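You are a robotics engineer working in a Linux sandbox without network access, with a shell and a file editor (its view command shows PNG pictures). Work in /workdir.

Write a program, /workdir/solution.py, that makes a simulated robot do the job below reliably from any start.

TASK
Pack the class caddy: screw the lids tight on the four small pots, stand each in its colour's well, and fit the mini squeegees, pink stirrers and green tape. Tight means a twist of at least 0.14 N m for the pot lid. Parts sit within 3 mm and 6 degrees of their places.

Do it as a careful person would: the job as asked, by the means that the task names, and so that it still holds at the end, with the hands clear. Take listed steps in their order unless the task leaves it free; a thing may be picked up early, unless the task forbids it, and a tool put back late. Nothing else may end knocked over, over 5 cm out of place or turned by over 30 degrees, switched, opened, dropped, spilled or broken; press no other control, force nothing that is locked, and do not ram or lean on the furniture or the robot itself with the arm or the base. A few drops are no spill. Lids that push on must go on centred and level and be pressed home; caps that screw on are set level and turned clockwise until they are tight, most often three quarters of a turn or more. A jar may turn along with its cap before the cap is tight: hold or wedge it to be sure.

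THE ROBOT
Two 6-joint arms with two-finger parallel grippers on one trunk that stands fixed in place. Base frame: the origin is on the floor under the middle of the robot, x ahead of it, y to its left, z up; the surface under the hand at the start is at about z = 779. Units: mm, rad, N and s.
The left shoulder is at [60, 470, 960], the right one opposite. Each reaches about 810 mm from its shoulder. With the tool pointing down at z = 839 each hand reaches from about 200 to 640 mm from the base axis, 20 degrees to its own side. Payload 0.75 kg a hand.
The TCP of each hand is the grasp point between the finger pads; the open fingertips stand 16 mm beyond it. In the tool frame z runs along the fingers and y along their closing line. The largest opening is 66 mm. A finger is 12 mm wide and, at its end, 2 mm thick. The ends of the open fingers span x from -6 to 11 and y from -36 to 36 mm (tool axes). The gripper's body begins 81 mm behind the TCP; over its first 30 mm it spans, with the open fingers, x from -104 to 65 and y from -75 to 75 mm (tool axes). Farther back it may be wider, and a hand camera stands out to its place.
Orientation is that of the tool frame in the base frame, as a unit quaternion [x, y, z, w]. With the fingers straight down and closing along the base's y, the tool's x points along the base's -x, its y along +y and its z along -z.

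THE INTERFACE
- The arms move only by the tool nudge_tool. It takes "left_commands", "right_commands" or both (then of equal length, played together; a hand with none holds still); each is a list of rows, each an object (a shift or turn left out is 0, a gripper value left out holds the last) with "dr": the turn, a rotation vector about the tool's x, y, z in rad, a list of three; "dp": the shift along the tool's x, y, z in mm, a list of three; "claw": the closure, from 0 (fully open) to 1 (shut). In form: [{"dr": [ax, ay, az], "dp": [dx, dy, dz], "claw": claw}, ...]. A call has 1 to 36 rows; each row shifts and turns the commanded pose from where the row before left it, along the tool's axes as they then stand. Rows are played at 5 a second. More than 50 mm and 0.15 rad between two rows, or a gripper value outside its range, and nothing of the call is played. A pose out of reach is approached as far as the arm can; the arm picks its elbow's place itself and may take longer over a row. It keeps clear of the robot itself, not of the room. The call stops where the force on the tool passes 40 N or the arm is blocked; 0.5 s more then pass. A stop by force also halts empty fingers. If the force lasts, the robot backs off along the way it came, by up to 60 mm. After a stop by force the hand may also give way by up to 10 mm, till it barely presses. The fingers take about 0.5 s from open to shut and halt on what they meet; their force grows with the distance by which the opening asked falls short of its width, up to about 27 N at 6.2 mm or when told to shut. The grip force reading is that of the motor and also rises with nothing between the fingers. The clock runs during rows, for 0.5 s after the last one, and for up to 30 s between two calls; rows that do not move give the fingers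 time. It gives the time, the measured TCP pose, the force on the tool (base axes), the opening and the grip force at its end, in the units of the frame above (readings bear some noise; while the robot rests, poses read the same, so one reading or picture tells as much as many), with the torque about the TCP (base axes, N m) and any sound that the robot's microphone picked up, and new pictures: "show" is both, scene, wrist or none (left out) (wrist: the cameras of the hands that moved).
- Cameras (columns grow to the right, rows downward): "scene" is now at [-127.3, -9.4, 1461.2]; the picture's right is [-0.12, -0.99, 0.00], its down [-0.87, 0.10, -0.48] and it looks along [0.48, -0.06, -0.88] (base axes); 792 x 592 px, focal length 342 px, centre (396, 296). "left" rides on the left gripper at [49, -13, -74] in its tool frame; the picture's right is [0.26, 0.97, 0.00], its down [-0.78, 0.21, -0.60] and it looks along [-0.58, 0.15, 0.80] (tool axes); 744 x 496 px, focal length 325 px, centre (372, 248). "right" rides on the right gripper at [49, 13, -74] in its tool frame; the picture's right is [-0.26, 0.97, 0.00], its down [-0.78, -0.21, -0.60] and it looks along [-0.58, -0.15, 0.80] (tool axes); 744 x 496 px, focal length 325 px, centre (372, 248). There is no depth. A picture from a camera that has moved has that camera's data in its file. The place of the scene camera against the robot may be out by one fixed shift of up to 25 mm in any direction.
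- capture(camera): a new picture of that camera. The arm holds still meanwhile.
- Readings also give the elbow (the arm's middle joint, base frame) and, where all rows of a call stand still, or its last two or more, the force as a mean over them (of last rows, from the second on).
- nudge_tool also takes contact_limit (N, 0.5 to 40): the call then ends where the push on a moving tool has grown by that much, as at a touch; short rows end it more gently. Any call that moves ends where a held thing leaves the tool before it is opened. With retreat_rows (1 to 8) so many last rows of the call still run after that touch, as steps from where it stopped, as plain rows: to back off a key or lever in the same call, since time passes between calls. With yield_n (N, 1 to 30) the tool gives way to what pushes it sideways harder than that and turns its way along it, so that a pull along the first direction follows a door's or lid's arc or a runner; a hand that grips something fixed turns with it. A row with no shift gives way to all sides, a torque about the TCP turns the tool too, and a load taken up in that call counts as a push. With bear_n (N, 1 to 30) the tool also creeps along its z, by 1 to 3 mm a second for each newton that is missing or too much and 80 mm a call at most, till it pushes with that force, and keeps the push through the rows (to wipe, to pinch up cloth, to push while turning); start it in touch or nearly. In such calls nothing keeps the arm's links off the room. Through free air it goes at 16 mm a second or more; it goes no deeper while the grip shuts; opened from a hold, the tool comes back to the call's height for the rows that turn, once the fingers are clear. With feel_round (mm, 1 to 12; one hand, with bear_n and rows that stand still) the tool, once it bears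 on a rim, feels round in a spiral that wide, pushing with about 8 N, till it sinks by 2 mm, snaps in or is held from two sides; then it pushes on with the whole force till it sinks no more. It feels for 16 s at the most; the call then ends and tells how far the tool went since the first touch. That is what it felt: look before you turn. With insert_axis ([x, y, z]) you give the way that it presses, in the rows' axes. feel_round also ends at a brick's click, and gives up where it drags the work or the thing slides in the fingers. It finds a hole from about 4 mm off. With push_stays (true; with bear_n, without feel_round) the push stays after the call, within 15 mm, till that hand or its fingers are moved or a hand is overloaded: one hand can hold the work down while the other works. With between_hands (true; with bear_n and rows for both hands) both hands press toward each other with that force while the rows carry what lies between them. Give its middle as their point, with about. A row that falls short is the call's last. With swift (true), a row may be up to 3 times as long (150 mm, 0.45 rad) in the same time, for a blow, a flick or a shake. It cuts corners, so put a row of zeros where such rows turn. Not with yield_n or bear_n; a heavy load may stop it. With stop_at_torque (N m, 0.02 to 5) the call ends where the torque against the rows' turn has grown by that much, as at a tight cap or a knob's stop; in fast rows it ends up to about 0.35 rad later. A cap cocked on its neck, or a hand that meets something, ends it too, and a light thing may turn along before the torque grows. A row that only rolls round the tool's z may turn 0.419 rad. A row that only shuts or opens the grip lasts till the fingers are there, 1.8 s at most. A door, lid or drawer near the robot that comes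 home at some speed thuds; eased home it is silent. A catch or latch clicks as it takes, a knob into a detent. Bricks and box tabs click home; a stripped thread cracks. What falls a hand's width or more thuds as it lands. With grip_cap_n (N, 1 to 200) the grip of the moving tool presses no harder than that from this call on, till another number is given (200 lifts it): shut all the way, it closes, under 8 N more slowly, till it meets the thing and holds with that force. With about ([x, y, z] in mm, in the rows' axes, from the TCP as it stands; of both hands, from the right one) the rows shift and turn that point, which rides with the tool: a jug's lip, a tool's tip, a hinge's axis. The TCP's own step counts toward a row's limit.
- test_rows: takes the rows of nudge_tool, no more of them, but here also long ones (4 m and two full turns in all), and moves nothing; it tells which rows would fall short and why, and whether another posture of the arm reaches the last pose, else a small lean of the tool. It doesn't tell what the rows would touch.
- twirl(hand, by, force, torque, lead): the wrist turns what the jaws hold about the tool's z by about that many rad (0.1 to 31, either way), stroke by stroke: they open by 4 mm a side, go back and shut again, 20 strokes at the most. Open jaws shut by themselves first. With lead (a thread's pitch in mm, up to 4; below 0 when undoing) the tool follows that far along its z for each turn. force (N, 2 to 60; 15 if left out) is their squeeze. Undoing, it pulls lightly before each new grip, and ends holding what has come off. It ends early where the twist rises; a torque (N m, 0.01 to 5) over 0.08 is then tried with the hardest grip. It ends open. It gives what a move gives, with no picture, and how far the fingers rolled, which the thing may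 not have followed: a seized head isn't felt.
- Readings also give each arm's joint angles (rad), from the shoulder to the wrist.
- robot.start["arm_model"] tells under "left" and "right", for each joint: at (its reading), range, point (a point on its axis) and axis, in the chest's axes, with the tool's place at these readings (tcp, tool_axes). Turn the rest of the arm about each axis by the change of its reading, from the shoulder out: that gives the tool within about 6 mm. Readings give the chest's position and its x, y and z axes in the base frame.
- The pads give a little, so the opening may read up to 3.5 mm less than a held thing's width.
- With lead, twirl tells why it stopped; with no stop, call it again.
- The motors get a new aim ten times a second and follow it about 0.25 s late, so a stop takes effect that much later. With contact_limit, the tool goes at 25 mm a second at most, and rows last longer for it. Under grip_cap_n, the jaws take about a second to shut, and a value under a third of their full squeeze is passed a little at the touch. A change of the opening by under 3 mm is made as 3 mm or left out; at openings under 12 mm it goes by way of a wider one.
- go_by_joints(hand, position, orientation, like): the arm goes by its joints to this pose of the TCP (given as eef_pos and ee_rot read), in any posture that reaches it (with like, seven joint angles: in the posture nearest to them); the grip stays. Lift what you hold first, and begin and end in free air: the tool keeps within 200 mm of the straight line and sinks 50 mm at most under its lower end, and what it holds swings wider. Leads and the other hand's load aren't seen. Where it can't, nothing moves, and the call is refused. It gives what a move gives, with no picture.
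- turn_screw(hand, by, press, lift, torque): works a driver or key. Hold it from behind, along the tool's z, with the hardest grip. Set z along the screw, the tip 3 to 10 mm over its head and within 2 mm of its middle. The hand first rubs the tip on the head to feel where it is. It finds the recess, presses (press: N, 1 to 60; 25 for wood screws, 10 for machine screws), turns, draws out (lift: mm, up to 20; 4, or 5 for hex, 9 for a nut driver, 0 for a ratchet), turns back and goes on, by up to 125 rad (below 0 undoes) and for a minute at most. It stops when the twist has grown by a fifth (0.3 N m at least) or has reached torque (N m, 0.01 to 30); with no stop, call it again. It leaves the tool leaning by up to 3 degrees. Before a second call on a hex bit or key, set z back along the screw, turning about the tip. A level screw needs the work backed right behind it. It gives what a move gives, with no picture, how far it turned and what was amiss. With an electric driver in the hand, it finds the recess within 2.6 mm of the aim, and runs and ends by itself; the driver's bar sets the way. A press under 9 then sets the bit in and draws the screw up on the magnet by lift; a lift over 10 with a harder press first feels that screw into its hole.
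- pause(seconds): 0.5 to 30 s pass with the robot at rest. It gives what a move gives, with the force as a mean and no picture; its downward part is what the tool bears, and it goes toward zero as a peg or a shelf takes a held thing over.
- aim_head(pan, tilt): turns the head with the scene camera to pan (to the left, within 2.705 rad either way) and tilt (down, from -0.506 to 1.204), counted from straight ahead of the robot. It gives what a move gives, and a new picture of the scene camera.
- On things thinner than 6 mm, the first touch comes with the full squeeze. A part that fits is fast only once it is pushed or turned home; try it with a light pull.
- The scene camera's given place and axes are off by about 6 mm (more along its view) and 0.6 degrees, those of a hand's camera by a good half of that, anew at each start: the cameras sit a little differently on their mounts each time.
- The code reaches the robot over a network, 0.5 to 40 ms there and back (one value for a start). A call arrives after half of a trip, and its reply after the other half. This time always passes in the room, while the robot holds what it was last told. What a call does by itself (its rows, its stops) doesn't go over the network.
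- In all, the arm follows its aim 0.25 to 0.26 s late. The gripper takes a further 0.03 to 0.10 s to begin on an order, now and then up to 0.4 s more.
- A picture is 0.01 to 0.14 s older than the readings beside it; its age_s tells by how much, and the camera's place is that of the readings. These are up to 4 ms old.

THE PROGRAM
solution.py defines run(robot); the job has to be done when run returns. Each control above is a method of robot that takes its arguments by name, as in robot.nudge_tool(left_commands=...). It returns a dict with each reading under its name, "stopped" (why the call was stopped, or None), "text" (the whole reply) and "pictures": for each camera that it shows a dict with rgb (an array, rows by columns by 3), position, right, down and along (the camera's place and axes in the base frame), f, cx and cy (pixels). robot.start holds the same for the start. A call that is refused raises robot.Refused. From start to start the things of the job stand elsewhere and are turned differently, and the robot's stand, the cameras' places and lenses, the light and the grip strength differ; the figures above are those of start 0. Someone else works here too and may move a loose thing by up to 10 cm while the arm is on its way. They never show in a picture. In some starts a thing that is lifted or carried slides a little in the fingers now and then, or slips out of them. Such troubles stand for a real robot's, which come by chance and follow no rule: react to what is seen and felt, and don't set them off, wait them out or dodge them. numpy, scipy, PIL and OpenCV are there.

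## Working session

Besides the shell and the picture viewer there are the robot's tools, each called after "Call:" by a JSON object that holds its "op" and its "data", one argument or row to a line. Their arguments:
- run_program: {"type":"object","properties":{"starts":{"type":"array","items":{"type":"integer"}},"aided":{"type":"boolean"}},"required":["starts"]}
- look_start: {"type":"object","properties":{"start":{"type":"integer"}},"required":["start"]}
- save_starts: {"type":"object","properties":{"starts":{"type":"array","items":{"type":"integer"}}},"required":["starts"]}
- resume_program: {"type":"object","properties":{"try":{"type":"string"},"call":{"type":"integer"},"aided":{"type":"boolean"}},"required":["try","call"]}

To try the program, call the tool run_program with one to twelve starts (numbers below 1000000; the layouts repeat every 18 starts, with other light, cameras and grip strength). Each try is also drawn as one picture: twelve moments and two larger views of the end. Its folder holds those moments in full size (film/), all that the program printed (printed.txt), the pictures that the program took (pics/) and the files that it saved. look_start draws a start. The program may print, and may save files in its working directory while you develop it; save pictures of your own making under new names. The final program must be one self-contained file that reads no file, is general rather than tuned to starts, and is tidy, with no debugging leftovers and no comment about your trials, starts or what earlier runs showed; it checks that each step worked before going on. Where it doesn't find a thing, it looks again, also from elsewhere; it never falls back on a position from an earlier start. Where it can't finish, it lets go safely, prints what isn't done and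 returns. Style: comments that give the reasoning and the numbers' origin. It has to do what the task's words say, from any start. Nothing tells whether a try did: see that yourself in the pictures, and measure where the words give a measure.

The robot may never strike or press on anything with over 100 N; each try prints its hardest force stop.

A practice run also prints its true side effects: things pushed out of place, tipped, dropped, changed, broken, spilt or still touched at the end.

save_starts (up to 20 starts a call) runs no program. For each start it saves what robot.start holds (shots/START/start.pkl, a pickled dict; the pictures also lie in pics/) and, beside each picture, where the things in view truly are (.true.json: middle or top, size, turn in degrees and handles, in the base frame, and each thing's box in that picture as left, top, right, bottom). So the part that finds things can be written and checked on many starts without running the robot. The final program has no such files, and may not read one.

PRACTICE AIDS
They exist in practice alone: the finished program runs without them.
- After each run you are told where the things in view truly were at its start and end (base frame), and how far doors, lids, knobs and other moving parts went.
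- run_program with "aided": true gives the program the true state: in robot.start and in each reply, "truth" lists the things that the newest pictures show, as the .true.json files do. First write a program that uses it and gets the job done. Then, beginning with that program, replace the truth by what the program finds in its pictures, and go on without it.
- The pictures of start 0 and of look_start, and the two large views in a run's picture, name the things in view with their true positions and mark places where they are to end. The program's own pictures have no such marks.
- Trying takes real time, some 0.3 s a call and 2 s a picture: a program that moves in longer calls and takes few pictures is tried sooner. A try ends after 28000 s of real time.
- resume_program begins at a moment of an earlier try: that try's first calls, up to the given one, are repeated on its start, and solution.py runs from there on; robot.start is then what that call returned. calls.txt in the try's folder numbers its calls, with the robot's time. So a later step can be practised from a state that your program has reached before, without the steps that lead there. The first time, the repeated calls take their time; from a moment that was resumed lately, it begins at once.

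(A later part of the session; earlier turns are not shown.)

```bash
cd /workdir && cat dev/src/l_pack.py
```

```text
# ---------------------------------------------------------------------------------------------
# Fitting things into the caddy
# ---------------------------------------------------------------------------------------------

def foot_in_sight(shape, arm, grasp):
    """A thin part whose foot leans away from the camera is hidden by its own head, and one that
    leans too far the other way points out of the picture."""
    lean = lean_of(grasp)
    hidden, beyond = (-0.8 < lean) & (lean < -0.2), (shape.grip_height + 8) * np.sin(lean) > 43
    return (25.0 * hidden + 14.0 * (beyond | (lean <= -0.8))) * (not shape.is_round)


def grips_at(pose, turns):
    return clear_of((pose @ turns)[:, None] @ inverse(GRASPS), CADDY_TOP)


class Puller:
    """The back row of a caddy that stands far off is hard or impossible to reach over the pots.
    It is then first drawn nearer, by the wall between its middle wells."""

    PULL = 36.0  # leaves a margin to the 5 cm by which a thing may end out of place
    WALL = shift(*np.mean(list(WELLS.values()), 0))

    def __init__(self, world):
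        self.world, self.done = world, False

    def with_caddy(self, pose):
        world = copy.copy(self.world)
        world.caddy = pose
        return world

    def hardest_seat(self, caddy):
        """The cost of the hardest place to fill, were the caddy to stand there."""
        world, costs = self.world, []
        boxes = FURNITURE + self.with_caddy(caddy).holders()
        boxes += [box for pot in world.pots for box in SHUT_POT.boxes(caddy @ pot.seats[0])]
        for thing in world.squeegees[0], world.stirrers[0], world.tape:
            shape = thing.shape
            for seat in thing.seats:
                costs.append(best_grip(world, grips_at(caddy @ seat, shape.alike), shape.width + RELEASE, boxes,
                                       partial(foot_in_sight, shape, grasp=GRASPS))[0])
                boxes += shape.boxes(caddy @ seat)
        say('  seats',np.array(costs))
        return max(costs)

    def run(self):
        world = self.world
        pulls = shift(y=-np.arange(0, self.PULL + 1, 4))
        room = self.with_caddy(None).room(Thing("caddy", CADDY), world.caddy @ pulls)
        pull = pulls[np.flatnonzero(room > min(room[0] - 1, 8))[-1]]
        self.done = self.hardest_seat(world.caddy) <= self.hardest_seat(world.caddy @ pull) + RELAY_COST
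        if self.done:
            return
        cost, arm, tool = best_grip(world, grips_at(world.caddy @ self.WALL, spins(2)), 30, world.obstacles())
        if cost == np.inf:
            raise Setback("no grip gets at the caddy")
        tool = inverse(world.caddy) @ shift(z=-TIP_GAP - 10) @ tool  # the tips go 10 mm into the wells
        arm.grip(30)
        world.travel(arm, arm.solve(shift(z=LIFT) @ world.caddy @ tool @ shift(z=-LOOK_BACK / 2)))
        if not sight_caddy(hand_view(arm), world, self.WALL):
            raise Setback("the caddy is not where it was seen")
        arm.slide(shift(z=20) @ world.caddy @ tool)
        arm.settle(world.caddy @ tool, 2.5)
        arm.grip(0)
        if 9 < arm.width < 26:  # the wall is 13 mm thick at its thinnest
            self.done = True  # whatever comes of it, a second pull could take it too far
            hold = inverse(world.caddy) @ arm.pose
            arm.settle(world.caddy @ pull @ hold, 3)
            arm.relax()
            world.set_caddy(arm.pose @ inverse(hold))
        arm.grip(30)
        arm.slide(shift(z=LIFT) @ arm.pose)
        if not self.done:
            raise Setback("the fingers missed the caddy")


def check_seat(world, view, thing, from_above=False):
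    """The slots let a thin part lean by up to 8 degrees, more than the task's 6. A stirrer can
    also turn by as much, which shows only from above."""
    thing.packed, seat = False, world.caddy @ thing.seat
    turned = yaw_of(inverse(seat) @ sight(world, view, thing))
    miss = step_between(seat, thing.pose)
    if thing.shape.is_round:
        thing.packed = length(miss[:3]) < 3
    else:
        angle = max(length(miss[3:]), abs(turned) if from_above and thing.shape is STIRRER else 0)
        thing.packed = abs(miss[Z]) < 3 and angle < 0.08  # this leaves room for the reading's error
    say('  seat',thing.name,np.r_[miss[:5],turned],thing.packed)


class Fitting:
    """Takes a thing to its seat: by eye as far as that goes, and then by feel.
    Heights are those of the thing's foot over the mouth of its hole, or the top of its peg."""

    # A hole has about 0.75 mm of play, and the arm lands as far astray by chance, so it may take a
    # few pecks. They spread along y, the camera's line of sight, where the picture tells least.
    PECKS = (0, 0, -1.2, 1.2, 0, -2.2, 2.2, -1.2, 1.2, 0)

    def __init__(self, hands, things, seat):
        self.hands, self.world, self.seat = hands, hands.world, seat
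        self.thing = next((thing for thing in things if thing.seat is seat), None)
        self.inside = self.thing is not None
        pose = self.take_in_place() if self.inside else self.fetch([thing for thing in things if thing.seat is None])
        self.depth = PEG_HEIGHT if self.thing is self.world.tape else HOLE_DEPTH
        self.foot = shift(z=-self.thing.shape.grip_height)
        self.mouth = inverse(self.world.caddy) @ pose @ self.foot @ shift(z=self.depth)
        # The hand looks from a height at which the hole shows: a thing that hangs straight hides it from low down.
        self.vantage = [0.0, 0.0, np.interp(abs(lean_of(self.thing.grasp)), (0.1, 0.4), (26, 14))]

    def fetch(self, things):
        """Take hold of one of these. Gives its pose in the seat, turned as the arm likes it."""
        goal = self.world.caddy @ self.seat, CADDY_TOP, partial(foot_in_sight, things[0].shape)
        self.thing = self.hands.easiest(things, *goal)
        leg = self.hands.bring(self.thing, *goal)
        self.arm = leg.arm
        return leg.pose

    def take_in_place(self):
        """What is in its seat but askew is set right there. Pulled out, it could jam and lift the caddy."""
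        world, thing = self.world, self.thing

        def cost_askew(arm):  # the grip has to suit the thing upright; as it stands, bare reach will do
            reaches = reached(arm.solve(comings_and_goings(askew @ tools))).all(0)
            return np.where(reaches, np.minimum(awkwardness(arm, askew @ tools), 20), np.inf)

        self.hands.hold_nothing_but(None)
        for _ in range(3):
            seat = world.caddy @ self.seat
            tools, askew = grips_at(seat, thing.shape.alike), thing.pose @ inverse(seat)
            cost, self.arm, tool = best_grip(world, tools, opening_for(thing), world.obstacles(but=[thing]), cost_askew)
            if cost < np.inf and self.hands.seize(self.arm, thing, askew @ tool):
                poses = world.caddy @ self.seat @ thing.shape.alike
                return poses[np.argmin(np.abs(yaw_of(inverse(poses) @ self.arm.pose @ thing.grasp)))]
        raise Setback(f"no grip gets at the {thing.name}")

    def tool_at(self, x, y, height):
        return self.world.caddy @ self.mouth @ shift(x, y, height) @ inverse(self.thing.grasp @ self.foot)

    def foot_place(self):
        return origin(inverse(self.world.caddy @ self.mouth) @ self.arm.pose @ self.thing.grasp @ self.foot)

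    def best_vantage(self, view):
        """Where the hand has to stand for its camera to get the seat into the picture."""
        world, arm = self.world, self.arm
        places = np.array(list(itertools.product((0, -18, 18), range(-45, 46, 15), (14, 26, 40))))
        tools, halfway = self.tool_at(*places.T), self.tool_at(*(places + [0, 0, 5]).T / 2)
        free = gaps(np.stack([tools, halfway]), world.balls(arm), world.obstacles()).min((0, -1)) > 3
        shows = view.shows(view.project(MARKS, arm.pose @ inverse(tools) @ world.caddy))
        scores = np.minimum(shows @ nearness(self.seat), 30) - length(places) / 10  # 30: two slots' worth
        return places[np.argmax(np.where(free & reached(arm.solve(tools)), scores, -np.inf))]

    def aim(self):
        for _ in range(2):
            self.world.travel(self.arm, self.arm.solve(self.tool_at(*self.vantage)))
            view = hand_view(self.arm)
            self.hands.sight_load(view, self.arm)
            if sight_caddy(view, self.world, self.seat):
                return
            self.vantage = self.best_vantage(view)
            say('  vantage',self.vantage)
        raise Setback("the caddy is not where it was seen")

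    def goes_in(self, y):
        """One peck. On the rim, the 5 mm that the arm lacks make a push of some 8 N, which may swing
        the thing round in the fingers; hence each peck has a look of its own."""
        if self.inside:  # it only has to come off the bottom, so that its foot can get to the middle
            self.inside = False
            self.arm.slide(self.tool_at(0, y, 4 - self.depth))
            self.t+=['inside',self.foot_place()]
            return True
        self.aim()
        self.arm.slide(self.tool_at(0, y, 5))
        self.arm.slide(self.tool_at(0, y, -5.5))
        self.t.append(self.foot_place())
        return self.foot_place()[Z] < -3

    def goes_home(self, y):
        """The thing may give way in the fingers rather than go into the hole, so the picture decides."""
        grasp = self.thing.grasp
        for _ in range(2):
            self.arm.slide(self.tool_at(0, y, -self.depth - 2))
            self.hands.sight_load(hand_view(self.arm), self.arm, CADDY_TOP + 1.5)
            self.t+=['home', self.foot_place()]
            if self.foot_place()[Z] < -self.depth + 2.5:
                # With its foot hidden, only how far it has slid is seen better than before.
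                self.thing.grasp = grasp @ shift(z=step_between(grasp, self.thing.grasp)[Z])
                return True
            if self.foot_place()[Z] > -3 or length(self.foot_place()[:2]) > 4:
                break
        return False

    def run(self):
        arm, thing = self.arm, self.thing
        self.t=[]
        for y in self.PECKS:
            if self.goes_in(y) and self.goes_home(y / 2):
                break
            arm.slide(shift(z=8 - self.foot_place()[Z]) @ arm.pose)
        else:
            say(' ',*self.t,'lean %.2f'%lean_of(thing.grasp))
            self.hands.set_aside(arm)  # for a fresh grip
            raise Setback(f"the {thing.name} would not go into its place")
        say(' ',*self.t,'lean %.2f'%lean_of(thing.grasp))
        if not thing.shape.is_round:  # it stays as upright as it is let go
            arm.settle(self.tool_at(0, y / 2, -self.depth - 0.5), (1.2, 1, 4))
        say('  release',self.foot_place())
        thing.seat = self.seat
        self.hands.let_go(arm)
        thing.pose = self.world.caddy @ self.seat
        view = hand_view(arm)
        sight_caddy(view, self.world, self.seat)  # it may have been nudged
        check_seat(self.world, view, thing)
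        if not thing.packed:
            raise Setback(f"the {thing.name} does not sit right")
```

```bash
cd /workdir && cat dev/src/j_plan.py && cat dev/src/n_job.py
```

```text
# ---------------------------------------------------------------------------------------------
# Planning grips
# ---------------------------------------------------------------------------------------------
# Many a thing is out of reach of the arm that can get to its place, or can be gripped there only
# in another way than where it stands. It is then put down on the way and gripped anew.

PAD = shift(0.5, 0, 9)  # where a thing is held: 7 mm from the fingertips, in the middle of the pads
UPRIGHT = frame(np.zeros(3), [[0, 1, 0], [1, 0, 0], [0, 0, -1]])  # a thing hanging straight in the fingers
# A thing is gripped from its top side, and one that lies may also be gripped from its foot's side.
GRASPS, LYING_GRASPS = (PAD @ turn(Y, np.radians(7.5 * np.arange(-n, n + 1))) @ UPRIGHT for n in (9, 18))
TIP_GAP = 1.5  # the fingertips keep this far off the surface
LOOK_BACK, LIFT = 48.0, 34.0  # room needed back along the fingers, for a look, and straight up
RELEASE = 7.0  # the fingers open by only this much to let go, so as not to push the neighbours
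RELAY_COST = 8.0  # costs count roughly as so many per cent of risk
TIP_BALLS = hand_balls(40)[hand_balls(40)[:, Z] > 8]


def lean_of(grasp):
    """How far a held thing's foot points from the fingers' line toward the camera's side."""
    return np.arctan2(-grasp[..., X, Z], -grasp[..., Z, Z])


def any_grip(arm, grasp):
    return 0.0


def opening_for(thing):
    """Wide, unless the thing may be hemmed in."""
    return min(thing.shape.width + (RELEASE if thing.seat is not None else 10 if thing.tumbled else 20), OPEN)


def clear_of(tool, level):
    """The tool pose(s), raised where the fingertips would touch a surface."""
    lowest = np.min(carry(tool, TIP_BALLS[:, :3])[..., Z] - TIP_BALLS[:, 3], -1)
    return shift(z=np.maximum(level + TIP_GAP - lowest, 0)) @ tool


def shortfall(value, enough):
    """A cost that rises from 0, where there is enough of something, to 6 where there is none."""
    return np.where(value > 0, 6 * np.square(np.maximum(1 - value / enough, 0)), np.inf)


def strain(arm, tools):
    """The cost of a posture near the joints' limits, the worst over the first axis."""
    q = arm.solve(tools)
    margins = np.minimum(q - JOINT_MIN, JOINT_MAX - q)
    cost = shortfall(margins - SPARE, 0.25).sum(-1).max(0) + np.square(q[0, ..., SWIVEL] / 1.5)
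    return np.where(np.abs(q - q[0]).max((0, -1)) < 0.9, cost, np.inf)  # no flip of the wrist


def awkwardness(arm, tools, fair_tilt=0.8):
    """The cost of gripping or letting go at these poses, for the tool's tilt and the arm's strain."""
    tilts = np.pi - tilt_of(tools)
    costs = np.where(tilts < 1.2, np.square(tilts / fair_tilt), np.inf)
    costs[tilts < 1.2] += strain(arm, comings_and_goings(tools[tilts < 1.2])[:3])
    return costs


def crowding(arm, tools, width, boxes, level=TABLE):
    """The cost of coming close to things, the worst over the first axis. The body is farther
    from the camera's sight than the fingers are, so it gets more room."""
    boxes = [box for box in boxes if box.distance(origin(tools)).min() < 240]
    fingers = gaps(tools, hand_balls(width)[len(BODY_BALLS):], boxes).min(0)
    body = gaps(tools, BODY_BALLS, boxes).min(0)
    barred = np.fmin.reduce(gaps(arm.believed(arm.solve(tools)), hand_balls(width), [BARRED]))
    enough = np.array([TIP_GAP if box.top <= level + 0.1 else 9 for box in boxes])  # the tips work just over level
    return (shortfall(fingers, enough) + shortfall(body - 2, 14)).sum(-1) + shortfall(barred[..., 0], 6)


def comings_and_goings(tool):
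    return np.stack([tool, tool @ shift(z=-LOOK_BACK), shift(z=LIFT) @ tool, tool @ shift(z=-LOOK_BACK / 2)])


def best_grip(world, tools, width, boxes, extra=lambda arm: 0.0):
    """Of many tool poses at the caddy the easiest for either arm: its cost, the arm and the pose."""
    grips = []
    for arm in world.arms:
        costs = awkwardness(arm, tools) + extra(arm)
        open_ = costs < np.inf
        if open_.any():
            costs[open_] += crowding(arm, comings_and_goings(tools[open_]), width, boxes, CADDY_TOP)
        grips.append((costs.min(), arm, tools.reshape(-1, 4, 4)[costs.argmin()]))
    return min(grips, key=lambda grip: grip[0])


def free_places(world, thing):
    """Where a thing can be put down, with a cost for standing close to others."""
    shape = thing.shape
    spots = grid((180, 720), (-450, 450), 25 if shape.is_round else 35)
    places = spots @ shape.upright if shape.is_round else combine(spots, spins(12) @ shape.lying)
    places = places[world.over_table(carry(places, shape.points[::len(shape.points) // 16]))]
    for lead in [lead for other in world.things for lead in other.false_leads]:  # something may be there after all
        places = places[apart(places, lead) > 60]
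    costs = shortfall(world.room(thing, places) - 6, 50)
    return places[costs < np.inf], costs[costs < np.inf]


class Leg:
    """The first leg of the best way to take a thing to a goal: which arm, and its tool's poses
    at the start and at the end. level is the surface at the goal, and preference(arm, grasp) an
    extra cost of arriving there like that. With rest, a held thing has to be put down first."""

    START, GOAL = 0, 1

    def __init__(self, world, thing, goal, level, preference, rest=False):
        hands = list(itertools.product(world.arms, GRASPS if tilt_of(thing.pose) < 1 else LYING_GRASPS))
        held = [(arm, thing.grasp) for arm in world.arms if arm.load is thing]
        hands += held
        relays, tolls = free_places(world, thing)
        if held and not thing.shape.is_round:  # held too straight to be laid flat, it is let go at a slant
            slanted = relays @ turn(X, -0.55)
            relays = np.concatenate([relays, shift(z=TABLE - thing.shape.foot(slanted)) @ slanted])
            tolls = np.r_[tolls, tolls + 4 * RELAY_COST]
        places = np.concatenate([[thing.pose, goal], relays])
        tolls = np.r_[np.inf, 0, tolls + RELAY_COST]
        levels = np.r_[max(TABLE, thing.shape.foot(thing.pose)), level, np.full(len(relays), TABLE)]

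        # Axes of tools and costs: place, hand, turn of the thing about its own axis.
        tools = np.stack([clear_of(places[:, None] @ thing.shape.alike @ inverse(grasp), levels[:, None])
                          for _, grasp in hands], 1)
        fair_tilt = 0.3 if thing.shape is OPEN_POT else 0.8
        costs = np.stack([awkwardness(arm, tools[:, i], fair_tilt) for i, (arm, _) in enumerate(hands)], 1)
        costs[self.GOAL] += [[preference(*hand)] for hand in hands]
        if held:
            costs[self.START], costs[self.START, -1] = np.inf, 0
            costs[self.GOAL, -1] += np.inf if rest else 0

        # Crowding is slow to reckon, so it is added only at places that a best route calls at.
        checked, boxes = {self.START} if held else set(), world.obstacles(but=[thing])
        while True:
            route, hand = self.best_route(costs.min(-1), tolls, thing)
            if checked.issuperset(route):
                break
            for place, arm in itertools.product(set(route) - checked, world.arms):
                open_ = (costs[place] < np.inf) & [[each is arm] for each, _ in hands]
                width = thing.shape.width + RELEASE if place == self.GOAL else opening_for(thing)
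                if open_.any():
                    costs[place][open_] += crowding(arm, comings_and_goings(tools[place][open_]), width, boxes, levels[place])
            checked.update(route)

        self.arm, self.is_last = hands[hand][0], route[1] == self.GOAL
        q = self.arm.q
        ends = []
        for place in route[len(held):2]:  # of equally good turns, the one that the arm is nearest to
            postures = np.nan_to_num(self.arm.solve(tools[place, hand]))
            spin = np.argmin(costs[place, hand] + 0.3 * np.abs(postures - q).max(-1))
            q = postures[spin]
            ends.append((tools[place, hand, spin], places[place] @ thing.shape.alike[spin]))
        (self.pick, _), (self.place, self.pose) = ends[0], ends[-1]

    def best_route(self, costs, tolls, thing):
        to_go = np.where(np.arange(len(costs)) == self.GOAL, 0, np.inf)
        for _ in range(4):
            arriving = costs + (tolls + to_go)[:, None]
            leaving = costs + arriving.min(0)
            to_go = leaving.min(1)
            to_go[self.GOAL] = 0
        if to_go[self.START] == np.inf:
            raise Setback(f"no grip takes the {thing.name} to its place")
        route = [self.START]
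        while route[-1] != self.GOAL:
            route.append(np.argmin(arriving[:, np.argmin(leaving[route[-1]])]))
        self.cost = to_go[self.START]
        return route, np.argmin(leaving[self.START])


# ---------------------------------------------------------------------------------------------
# The job
# ---------------------------------------------------------------------------------------------

class Job:
    TRIES, ROUNDS = 5, 2

    def __init__(self, robot):
        self.world = World([Arm(robot, side) for side in ("left", "right")])
        self.survey = Survey(robot, self.world)
        self.hands = Hands(self.world)
        self.puller, self.lidder = Puller(self.world), Lidder(self.hands)
        self.setbacks = (Setback, robot.Refused)
        self.inspected = False

    def open_steps(self):
        """The steps that are not done, in the task's order: their names, and what to call."""
        world = self.world
        steps = [("bring the caddy within reach", self.puller.run)] * (not self.puller.done)
        steps += [(f"shut the {pot.name} for packing", partial(self.lidder.shut, pot)) for pot in world.pots if not pot.tight]
        for things in [[pot] for pot in world.pots if pot.tight] + [world.squeegees, world.stirrers, [world.tape]]:
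            steps += [(f"fit a {things[0].name} at {origin(seat)[X]:+.0f} mm", partial(self.pack, things, seat))
                      for seat in things[0].seats if not any(thing.packed and thing.seat is seat for thing in things)]
        return steps + [("inspect the caddy", self.inspect)] * (not self.inspected)

    def pack(self, things, seat):
        self.inspected = False
        Fitting(self.hands, things, seat).run()

    def inspect(self):
        """Look at each half of the caddy from above, as fitting one thing may have jogged another."""
        world = self.world
        self.hands.hold_nothing_but(None)
        packed = [thing for thing in world.things if thing.packed]
        for side in -1, 1:
            half = [thing for thing in packed if thing.seat is not None and side * origin(thing.seat)[X] > 0]
            middle = shift(side * CADDY_SIZE[X] / 4, 15)
            view = world.look_down_on([world.caddy @ middle] + [thing.pose for thing in half], world.arms, (200, 280))
            if not sight_caddy(view, world, middle):
                raise Setback("the caddy is not where it was seen")
            for thing in half:
                check_seat(world, view, thing, from_above=True)
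        if not all(thing.packed for thing in packed):
            raise Setback("not everything sits right")
        self.inspected = True

    def attempt(self, name, *actions):
        """Do some actions. After a setback the hands back off, the empty one first, as it may
        be holding what the other one carries."""
        try:
            for action in actions:
                action()
            return True
        except self.setbacks as setback:
            print(f"{name}: {setback}")
            say('SETBACK',[f.name for f in traceback.extract_tb(setback.__traceback__)][2:])
        for arm in sorted(self.world.arms, key=lambda arm: arm.load is not None):
            try:
                self.hands.back_off(arm)
            except self.setbacks as setback:
                print(f"backing off: {setback}")
        return False

    def work(self):
        failures = Counter()
        for allowed in self.TRIES * np.arange(1, self.ROUNDS + 1):
            while steps := [step for step in self.open_steps() if failures[step[0]] < allowed]:
                name, action = steps[0]
                say(name)
                failures[name] += not self.attempt(name, self.survey.update, action)

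    def clear_hands(self):
        self.hands.hold_nothing_but(None)
        for arm in self.world.arms:
            self.world.park(arm)

    def run(self):
        for arm in self.world.arms:
            arm.agree_on_aim()
        if any(self.attempt("find the caddy", self.survey.begin) for _ in range(self.TRIES)):
            self.work()
        any(self.attempt("clear the hands", self.clear_hands) for _ in range(self.TRIES))
        for name, _ in self.open_steps():
            print("Not done:", name)


def run(robot):
    Job(robot).run()
```

```bash
cd /workdir && sed -n 1,200p runs/044_start51/notes.txt | tail -80 | cut -c1-330
```

```text
[587 877]   [ 1.98 -1.4  -0.26] [ 0.28 -0.82 -2.89] [-0.63 -0.5  -4.96] home [ -0.91  -0.45 -15.34] lean 0.38
[588 878]   release [ -0.85  -0.03 -15.58]
[592 881]   caddy fit 0.0 0
[592 881]   seat stirrer [-0.62 -0.9  -0.09  0.02 -0.01  0.05] True
[592 881] fit a tape at +15 mm
[661 940]   [-0.08  0.58 -1.92] [-3.85  0.57  0.13] [ 0.05  0.38 -2.65] [-2.76  1.44  0.62] [-2.57  0.54  0.49] [-2.76 -2.11  0.22] [-1.33  2.56 -1.14] [-3.35 -0.13 -0.  ] [ 0.14  1.56 -3.5 ] home [ -0.4    0.74 -14.46] home [ -0.23   2.25 -16.3 ] [ 0.21  0.27 -4.62] home [ -1.12   1.18 -17.3 ] home [ -0.96   1.67 -16.76] lean -
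fit a tape at +15 mm: no grip takes the tape to its place
[661 940] SETBACK ['run', 'set_aside', '__init__', 'best_route']
[666 950] fit a tape at +15 mm
[728 1006]   [-2.5   0.48  0.08] [ 0.07  0.92 -6.78] home [ -0.06   0.78 -16.5 ] home [ -0.2    1.88 -15.26] [-1.49 -1.35  0.03] [-0.53  1.78 -1.24] [-0.3   0.27 -6.45] home [ -0.81   2.34 -14.31] home [ -0.88   2.52 -13.59] [-1.53 -2.26 -0.  ] [-2.58  2.   -0.15] [-1.38 -1.27 -0.08] [-0.44  1.14 -1.93] [ 0.54 -0.34 -2.46] lean 
fit a tape at +15 mm: no grip takes the tape to its place
[728 1006] SETBACK ['run', 'set_aside', '__init__', 'best_route']
[733 1016] fit a tape at +15 mm
[804 1078]   [ 0.71 -0.38 -4.15] home [  1.08   1.22 -15.2 ] home [  0.63   2.4  -14.88] [ 0.53  0.44 -4.13] home [  0.39   2.19 -13.91] home [  0.31   2.95 -13.44] [ 0.38 -0.07 -3.1 ] home [  0.55   1.39 -12.29] home [  0.16   2.37 -11.99] [ 1.44  3.37 -0.18] [ 0.75 -0.25 -4.18] home [ 0.24  3.2  -9.53] home [ 0.39  3.6  -9.07]
fit a tape at +15 mm: no grip takes the tape to its place
[804 1078] SETBACK ['run', 'set_aside', '__init__', 'best_route']
[809 1088] fit a tape at +15 mm
fit a tape at +15 mm: no grip takes the tape to its place
[812 1099] SETBACK ['__init__', 'fetch', 'bring', '__init__', 'best_route']
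[817 1108] fit a tape at +15 mm
fit a tape at +15 mm: no grip takes the tape to its place
[819 1110] SETBACK ['__init__', 'fetch', 'bring', '__init__', 'best_route']
[824 1119] inspect the caddy
inspect the caddy: no grip takes the tape to its place
[826 1121] SETBACK ['hold_nothing_but', 'set_aside', '__init__', 'best_route']
[831 1130] inspect the caddy
inspect the caddy: no grip takes the tape to its place
[833 1132] SETBACK ['hold_nothing_but', 'set_aside', '__init__', 'best_route']
[838 1142] inspect the caddy
inspect the caddy: no grip takes the tape to its place
[840 1144] SETBACK ['hold_nothing_but', 'set_aside', '__init__', 'best_route']
[845 1153] inspect the caddy
inspect the caddy: no grip takes the tape to its place
[847 1155] SETBACK ['hold_nothing_but', 'set_aside', '__init__', 'best_route']
[852 1165] inspect the caddy
inspect the caddy: no grip takes the tape to its place
[854 1167] SETBACK ['hold_nothing_but', 'set_aside', '__init__', 'best_route']
[859 1176] fit a tape at +15 mm
fit a tape at +15 mm: no grip takes the tape to its place
[861 1178] SETBACK ['__init__', 'fetch', 'bring', '__init__', 'best_route']
[866 1187] fit a tape at +15 mm
fit a tape at +15 mm: no grip takes the tape to its place
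[868 1189] SETBACK ['__init__', 'fetch', 'bring', '__init__', 'best_route']
[873 1199] fit a tape at +15 mm
fit a tape at +15 mm: no grip takes the tape to its place
[875 1201] SETBACK ['__init__', 'fetch', 'bring', '__init__', 'best_route']
[880 1212] fit a tape at +15 mm
fit a tape at +15 mm: no grip takes the tape to its place
[882 1214] SETBACK ['__init__', 'fetch', 'bring', '__init__', 'best_route']
[887 1224] fit a tape at +15 mm
fit a tape at +15 mm: no grip takes the tape to its place
[889 1226] SETBACK ['__init__', 'fetch', 'bring', '__init__', 'best_route']
[894 1237] inspect the caddy
inspect the caddy: no grip takes the tape to its place
[896 1239] SETBACK ['hold_nothing_but', 'set_aside', '__init__', 'best_route']
[901 1250] inspect the caddy
inspect the caddy: no grip takes the tape to its place
[903 1252] SETBACK ['hold_nothing_but', 'set_aside', '__init__', 'best_route']
[908 1264] inspect the caddy
inspect the caddy: no grip takes the tape to its place
[910 1265] SETBACK ['hold_nothing_but', 'set_aside', '__init__', 'best_route']
[915 1276] inspect the caddy
inspect the caddy: no grip takes the tape to its place
[917 1278] SETBACK ['hold_nothing_but', 'set_aside', '__init__', 'best_route']
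[922 1290] inspect the caddy
inspect the caddy: no grip takes the tape to its place
[924 1292] SETBACK ['hold_nothing_but', 'set_aside', '__init__', 'best_route']
clear the hands: no grip takes the tape to its place
[929 1305] SETBACK ['hold_nothing_but', 'set_aside', '__init__', 'best_route']
clear the hands: no grip takes the tape to its place
[934 1318] SETBACK ['hold_nothing_but', 'set_aside', '__init__', 'best_route']
clear the hands: no grip takes the tape to its place
[939 1330] SETBACK ['hold_nothing_but', 'set_aside', '__init__', 'best_route']
clear the hands: no grip takes the tape to its place
[944 1341] SETBACK ['hold_nothing_but', 'set_aside', '__init__', 'best_route']
clear the hands: no grip takes the tape to its place
[948 1350] SETBACK ['hold_nothing_but', 'set_aside', '__init__', 'best_route']
Not done: fit a tape at +15 mm
Not done: inspect the caddy
[952 1360] end; cpu 221 pictures 166
```

```bash
cd /workdir && cat dev/src/g_world.py
```

```text
# ---------------------------------------------------------------------------------------------
# What stands where, and ways through it
# ---------------------------------------------------------------------------------------------

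# The hand behind the fingers, in the tool frame (the task's figures, split up as the pictures
# show it): the fingers' rail, the cameras on either side of it, the motor and the wrist.
HAND_BOXES = [((-30, -75, -111), (42, 75, -81)), ((-104, -23, -138), (-30, 23, -94)),
              ((36, -35, -115), (66, 35, -74)), ((-35, -35, -215), (35, 35, -111))]
FINGERTIP = 16.0
FURNITURE = [Box(np.eye(4), (-500, -1500, 0), (1500, 1500, TABLE)),
             Box(np.eye(4), (-500, -1500, 0), (165, 1500, 836))]  # the robot's own platform
# The robot bars its hands from here, going by where it believes them to be (found with test_rows).
BARRED = Box(np.eye(4), (-500, -1500, 0), (180, 1500, 836))
HEADROOM = Box(np.eye(4), (0, -1500, 0), (1500, 1500, TABLE + 115))  # stirrers stand 90 mm high
PARKED = np.array([0.2, -0.15, 1.7, 0.0, 1.6, 0.0])  # high and aside, out of the head camera's sight
PASSING_GAP = 18.0  # a fast arm strays by about a centimetre


def balls_filling(low, high, radius, margin):
    """Balls (x, y, z, radius) on a grid that fill a box."""
    low, high = np.asarray(low, float), np.asarray(high, float)
    radius = min(radius, np.min(high - low) / 2)
    axes = [np.linspace(a + radius, b - radius, int((b - a - 2 * radius) / (1.6 * radius) + 1.9))
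            for a, b in zip(low, high)]
    return np.array([[*centre, radius + margin] for centre in itertools.product(*axes)])


BODY_BALLS = np.vstack([balls_filling(low, high, 35, 6) for low, high in HAND_BOXES])


def hand_balls(width):
    """The hand as balls. The fingers are wedges; their margin grows toward the wrist."""
    balls = [BODY_BALLS]
    for back, side in itertools.product((1.5, 6, 12, 20, 30, 42, 56, 72), (-1, 1)):
        half = 1 + 0.16 * back
        count = 4 if back < 25 else 3
        balls.append([[x, side * (width / 2 + half), FINGERTIP - back, half + 0.07 * back]
                      for x in np.linspace(-6 - 0.1 * back + half, 10.5 + 0.29 * back - half, count)])
    return np.vstack(balls)


def shape_balls(shape):
    balls = np.vstack([balls_filling(part.min(0), part.max(0), 8, 1) for part in shape.parts])
    if shape.is_round:  # draw the corners in
        out = length(balls[:, :2])
        balls[:, :2] *= np.minimum((shape.width / 2 + 1 - balls[:, 3]) / np.maximum(out, 1), 1)[:, None]
    return balls


def gaps(poses, balls, boxes):
    """The least gap between the balls and each box (last axis), at each pose of the balls' frame."""
    centres = carry(poses, balls[:, :3])
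    return np.stack([np.min(box.distance(centres) - balls[:, 3], -1) for box in boxes], -1)


class Thing:
    def __init__(self, kind, shape, colour=None):
        self.kind, self.shape, self.colour = kind, shape, colour
        self.name = f"{colour} {kind}" if colour else kind
        self.tones = [colour or kind] * len(shape.parts)
        self.pose = None  # None: not found
        self.last_pose = None  # where it was lost
        self.tumbled = False  # it has fallen, and may have come to rest anywhere and anyhow
        self.grasp = None  # while it is held, its pose in the tool frame
        self.tight = False  # of a pot: its lid is on and tight
        self.seats = []  # where it may go, as poses in the caddy's frame
        self.first_slot = self.slot = None  # while it stands in the drying block, its pose in the block's frame
        self.seat = None  # once it is in the caddy, its pose in the caddy's frame
        self.packed = False  # it has been seen to sit right there
        self.false_leads = []  # poses at which it was seen from afar, but not from close by

    def lose(self, pose):
        self.tumbled |= self.grasp is not None or self.seat is not None or len(self.false_leads) > 1
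        self.last_pose, self.pose, self.grasp, self.seat, self.packed = pose, None, None, None, False

    def reshape(self, shape):
        if shape is not self.shape:  # a pot gains or loses its lid
            self.pose = None if self.pose is None else self.pose @ shift(z=shape.grip_height - self.shape.grip_height)
            self.shape, self.tones = shape, [self.colour, "lid" if shape is SHUT_POT else self.colour]

    def clearest(self):
        """What to look for: of a shut pot in or over its well only the lid, as the well has the pot's colour."""
        return Thing("lid", LID) if self.shape is SHUT_POT and (self.seat is not None or self.grasp is not None) else self

    def floor(self):
        """The level below which it is hidden in its holder."""
        if self.seat is not None and self.kind != "tape":
            return CADDY_TOP + 1.5
        return 0.0 if self.slot is None else TABLE + BLOCK_SIZE[Z] + 1.5


class World:
    def __init__(self, arms):
        self.arms = arms
        self.caddy = self.block = None
        self.area = None  # the part of the table that is known to be good for putting things down
        self.pots = [Thing("pot", OPEN_POT, colour) for colour in COLOURS]
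        self.lids = [Thing("lid", LID) for _ in COLOURS]
        self.squeegees = [Thing("squeegee", SQUEEGEE) for _ in SLOTS["squeegee"]]
        self.stirrers = [Thing("stirrer", STIRRER) for _ in SLOTS["stirrer"]]
        self.tape = Thing("tape", TAPE)
        self.tape.seats = [shift(*PEG, TAPE.grip_height)]
        for pot in self.pots:
            pot.seats = [shift(*WELLS[pot.colour], SHUT_POT.grip_height - HOLE_DEPTH)]
        for parts in self.squeegees, self.stirrers:
            kind, height = parts[0].kind, parts[0].shape.grip_height
            seats = [shift(*slot, height - HOLE_DEPTH) for slot in SLOTS[kind]]
            for part, slot in zip(parts, BLOCK_SLOTS[kind]):
                part.seats = seats
                part.first_slot = part.slot = shift(*slot, height - BLOCK_DEPTH)

    @property
    def things(self):
        return itertools.chain(self.pots, self.lids, self.squeegees, self.stirrers, [self.tape])

    def lost_lids(self):
        return [lid for lid in self.lids if lid.pose is None and lid.last_pose is not None]

    def put_lid_on(self, pot, lid):
        self.lids.remove(lid)
        pot.reshape(SHUT_POT)

    def take_lid_off(self, pot):
        lid = Thing("lid", LID)
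        self.lids.append(lid)
        pot.reshape(OPEN_POT)
        return lid

    def standing(self, but=()):
        """The things that are known to be on the table or in a holder."""
        return [thing for thing in self.things if thing.pose is not None and thing.grasp is None and thing not in but]

    def set_caddy(self, pose):
        self.caddy = flat(pose, CADDY_TOP)
        for thing in self.things:
            if thing.seat is not None:
                thing.pose = self.caddy @ thing.seat

    def set_block(self, pose):
        self.block = pose
        for thing in self.things:
            if thing.slot is not None:
                thing.pose = pose @ thing.slot

    def holders(self):
        boxes = [Box(pose, size * [-0.5, -0.5, -1], size * [0.5, 0.5, 0])
                 for pose, size in ((self.caddy, CADDY_SIZE), (self.block, BLOCK_SIZE)) if pose is not None]
        return boxes + ([] if self.caddy is None else PEG_SHAPE.boxes(self.caddy @ shift(*PEG, PEG_SHAPE.grip_height)))

    def obstacles(self, but=()):
        return FURNITURE + self.holders() + [box for thing in self.standing(but) for box in thing.shape.boxes(thing.pose)]

    def room(self, thing, poses):
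        """The gap between a thing at these poses and all else on the table."""
        boxes = self.obstacles(but=[thing])[len(FURNITURE):]
        return gaps(poses, shape_balls(thing.shape), boxes).min(-1)

    def on_top(self, spots):
        """Shifts along the table, each raised to the top of the holder that stands there."""
        probes = origin(spots) + [0, 0, TABLE + 1]
        return shift(z=np.max([(box.top - TABLE) * (box.distance(probes) < 0) for box in self.holders()], 0)) @ spots

    def in_holder(self, thing, pose):
        return gaps(pose, shape_balls(thing.shape), self.holders()).min() < -3

    def survey_area(self):
        """There is surely table between the things. Its front edge runs square to the robot."""
        points = np.vstack([carry(thing.pose, circle(22, 0)) for thing in self.standing()] + [carry(self.caddy, MARKS)])
        low, high = points.min(0), points.max(0)
        self.area = Delaunay(np.vstack([points[:, :2], [[low[X] + 10, low[Y] + 10], [low[X] + 10, high[Y] - 10]]]))

    def over_table(self, points):
        """Whether all these points (last but one axis) lie over that area."""
        return np.all(self.area.find_simplex(points[..., :2]) >= 0, -1)

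    def other(self, arm):
        return self.arms[arm is self.arms[0]]

    @staticmethod
    def balls(arm):
        """The hand, with what it holds."""
        if arm.load is None:
            return hand_balls(arm.width)
        load = shape_balls(arm.load.shape)
        return np.vstack([hand_balls(arm.width), np.c_[carry(arm.load.grasp, load[:, :3]), load[:, 3]]])

    @staticmethod
    def arm_boxes(arm, q):
        tool, finger = arm.tool(q), arm.width / 2
        return ([Box(tool, low, high) for low, high in HAND_BOXES]
                + [Box(tool, (-14, -finger - 26, -81), (34, finger + 26, -25)),
                   Box(tool, (-10, -finger - 15, -25), (22, finger + 15, FINGERTIP)),
                   Box(arm.elbow(q), (-40, -40, -40), (40, 40, FOREARM + 40), rounded=True)])

    @staticmethod
    def ways(arm, goal):
        """Ways to some joint angles, the plainest first: straight, over the top, or drawn back toward
        the shoulder. Going straight in joint space keeps the arm within its ranges."""
        ends = arm.tool(np.array([arm.q, goal]))
        heights, homeward = origin(ends)[:, Z], unit(arm.shoulder[:2] - origin(ends)[:, :2])
        # The lowest comes first, so that a thing that slips out falls least.
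        rises = [heights.max() + rise - heights for rise in (0, 15, 30, 50, 75, 105, 140, 180)]
        detours = [shift(z=rise) @ ends for rise in rises]
        for rise in np.zeros(2), rises[0], rises[3]:
            drawn = shift(*130 * homeward.T, rise) @ ends
            detours += [drawn[1:], drawn[:1], drawn]
        between = (arm.solve(detour, pull_in=True) for detour in detours)
        return [np.array([arm.q, goal])] + [np.array([arm.q, *each, goal]) for each in between if reached(each).all()]

    def free_way(self, arm, goal, boxes):
        """The first way that passes all the boxes well, else the one that does best; None if none does."""
        best, best_lack, balls = None, np.inf, self.balls(arm)
        for way in self.ways(arm, goal):
            path = np.vstack([np.linspace(a, b, int(np.abs(b - a).max() / 0.025) + 2) for a, b in zip(way, way[1:])])
            poses = arm.tool(path)
            gap = np.c_[gaps(poses, balls, boxes), gaps(arm.believed(path), hand_balls(arm.width), [BARRED])]
            run = np.r_[0, np.cumsum(length(np.diff(origin(poses), axis=0)))][:, None]
            # Near its ends the way may be as close to something as the ends themselves are.
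            needed = np.minimum(np.minimum(gap[0] + 0.3 * run, gap[-1] + 0.3 * (run[-1] - run)) - 2, PASSING_GAP)
            lack = np.max(needed - gap)
            if lack < best_lack and np.all(gap > np.minimum(needed, 4)):
                best, best_lack = way, lack
            if best_lack <= 0:
                break
        return best

    def travel(self, arm, goal, extra=()):
        """Take an arm to these joint angles, past everything."""
        if not reached(goal):
            raise Setback(f"the {arm.side} arm does not reach there")
        other = self.other(arm)
        boxes = self.obstacles() + self.arm_boxes(other, other.q) + list(extra)
        if other.load is not None:
            boxes += other.load.shape.boxes(other.pose @ other.load.grasp)
        way = self.free_way(arm, goal, boxes)
        if way is None:
            raise Setback(f"the {arm.side} arm has no free way")
        # The arm trails its aim and would cut the corners, so each leg is a move of its own.
        for before, q in zip(way, way[1:]):
            if np.abs(q - before).max() > 0.001:
                arm.follow([q], pace=0.7 if arm.load else 1.0)

    def viewpoints(self, arm, point, scatter, distances, count=1500):
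        """Postures, well above everything, from which a point shows over the fingers."""
        random = np.random.default_rng(0)
        draw = lambda low, high: random.uniform(low, high, count)
        target = point + scatter * np.stack([draw(-0.4, 0.4), draw(-1, 1), np.zeros(count)], 1)
        heading = np.arctan2(*(target - arm.shoulder)[:, [Y, X]].T) + draw(-1.2, 1.2)
        tool = turn(Z, heading) @ turn(Y, -draw(-0.3, 0.9)) @ DOWN @ turn(Z, draw(-2.8, 2.8))
        sight = unit(np.array([0, -0.4, 1])) * draw(*distances)[:, None]  # the picture's upper middle
        tool[:, :3, 3] = target - carry(tool @ arm.mount, sight[:, None])[:, 0]
        q, other = arm.solve(tool), self.other(arm)
        clear = gaps(tool, hand_balls(OPEN), [HEADROOM] + self.arm_boxes(other, other.q)).min(-1) > 10
        return q[clear & np.all(q > JOINT_MIN + SPARE, 1) & (np.abs(q[:, SWIVEL]) < 1.4) & (q[:, WRIST] > 0.4)]

    def look_down_on(self, poses, arms, distances):
        """The steepest view that one of these hands can get, with all these poses in the band
        of its picture that lies above the fingers and what they hold."""
        points, ways = origin(np.array(poses)), []
        for arm in arms:
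            q = self.viewpoints(arm, points.mean(0), 40, distances, 3000)
            seen = carry(inverse(arm.camera(q)), points)
            rows = seen[..., Y] / seen[..., Z]  # in focal lengths below the picture's middle
            astray = np.maximum(np.abs(rows + 0.52) - (0.19 if arm.load is None else 0.03), 0).max(1)
            ways += zip(apart(arm.camera(q), shift(*points.mean(0))) + 1000 * astray, itertools.repeat(arm), q)
        if not ways:
            raise Setback("no hand can look there")
        _, arm, q = min(ways, key=lambda way: way[0])
        self.park(self.other(arm))
        self.travel(arm, q, [HEADROOM])
        view = hand_view(arm)
        if arm.load is not None:
            view.hide(arm.load.shape.points, arm.pose @ arm.load.grasp)
        return view

    def park(self, arm):
        if not is_parked(arm):
            self.travel(arm, parked(arm))


def parked(arm):
    return PARKED * [-np.sign(arm.shoulder[Y]), 1, 1, 1, 1, 1]


def is_parked(arm):
    return np.abs(arm.q - parked(arm)).max() < 0.1


def flat(pose, z):
    """A pose laid level at a given height."""
    return shift(*origin(pose)[:2], z) @ turn(Z, yaw_of(pose))
```

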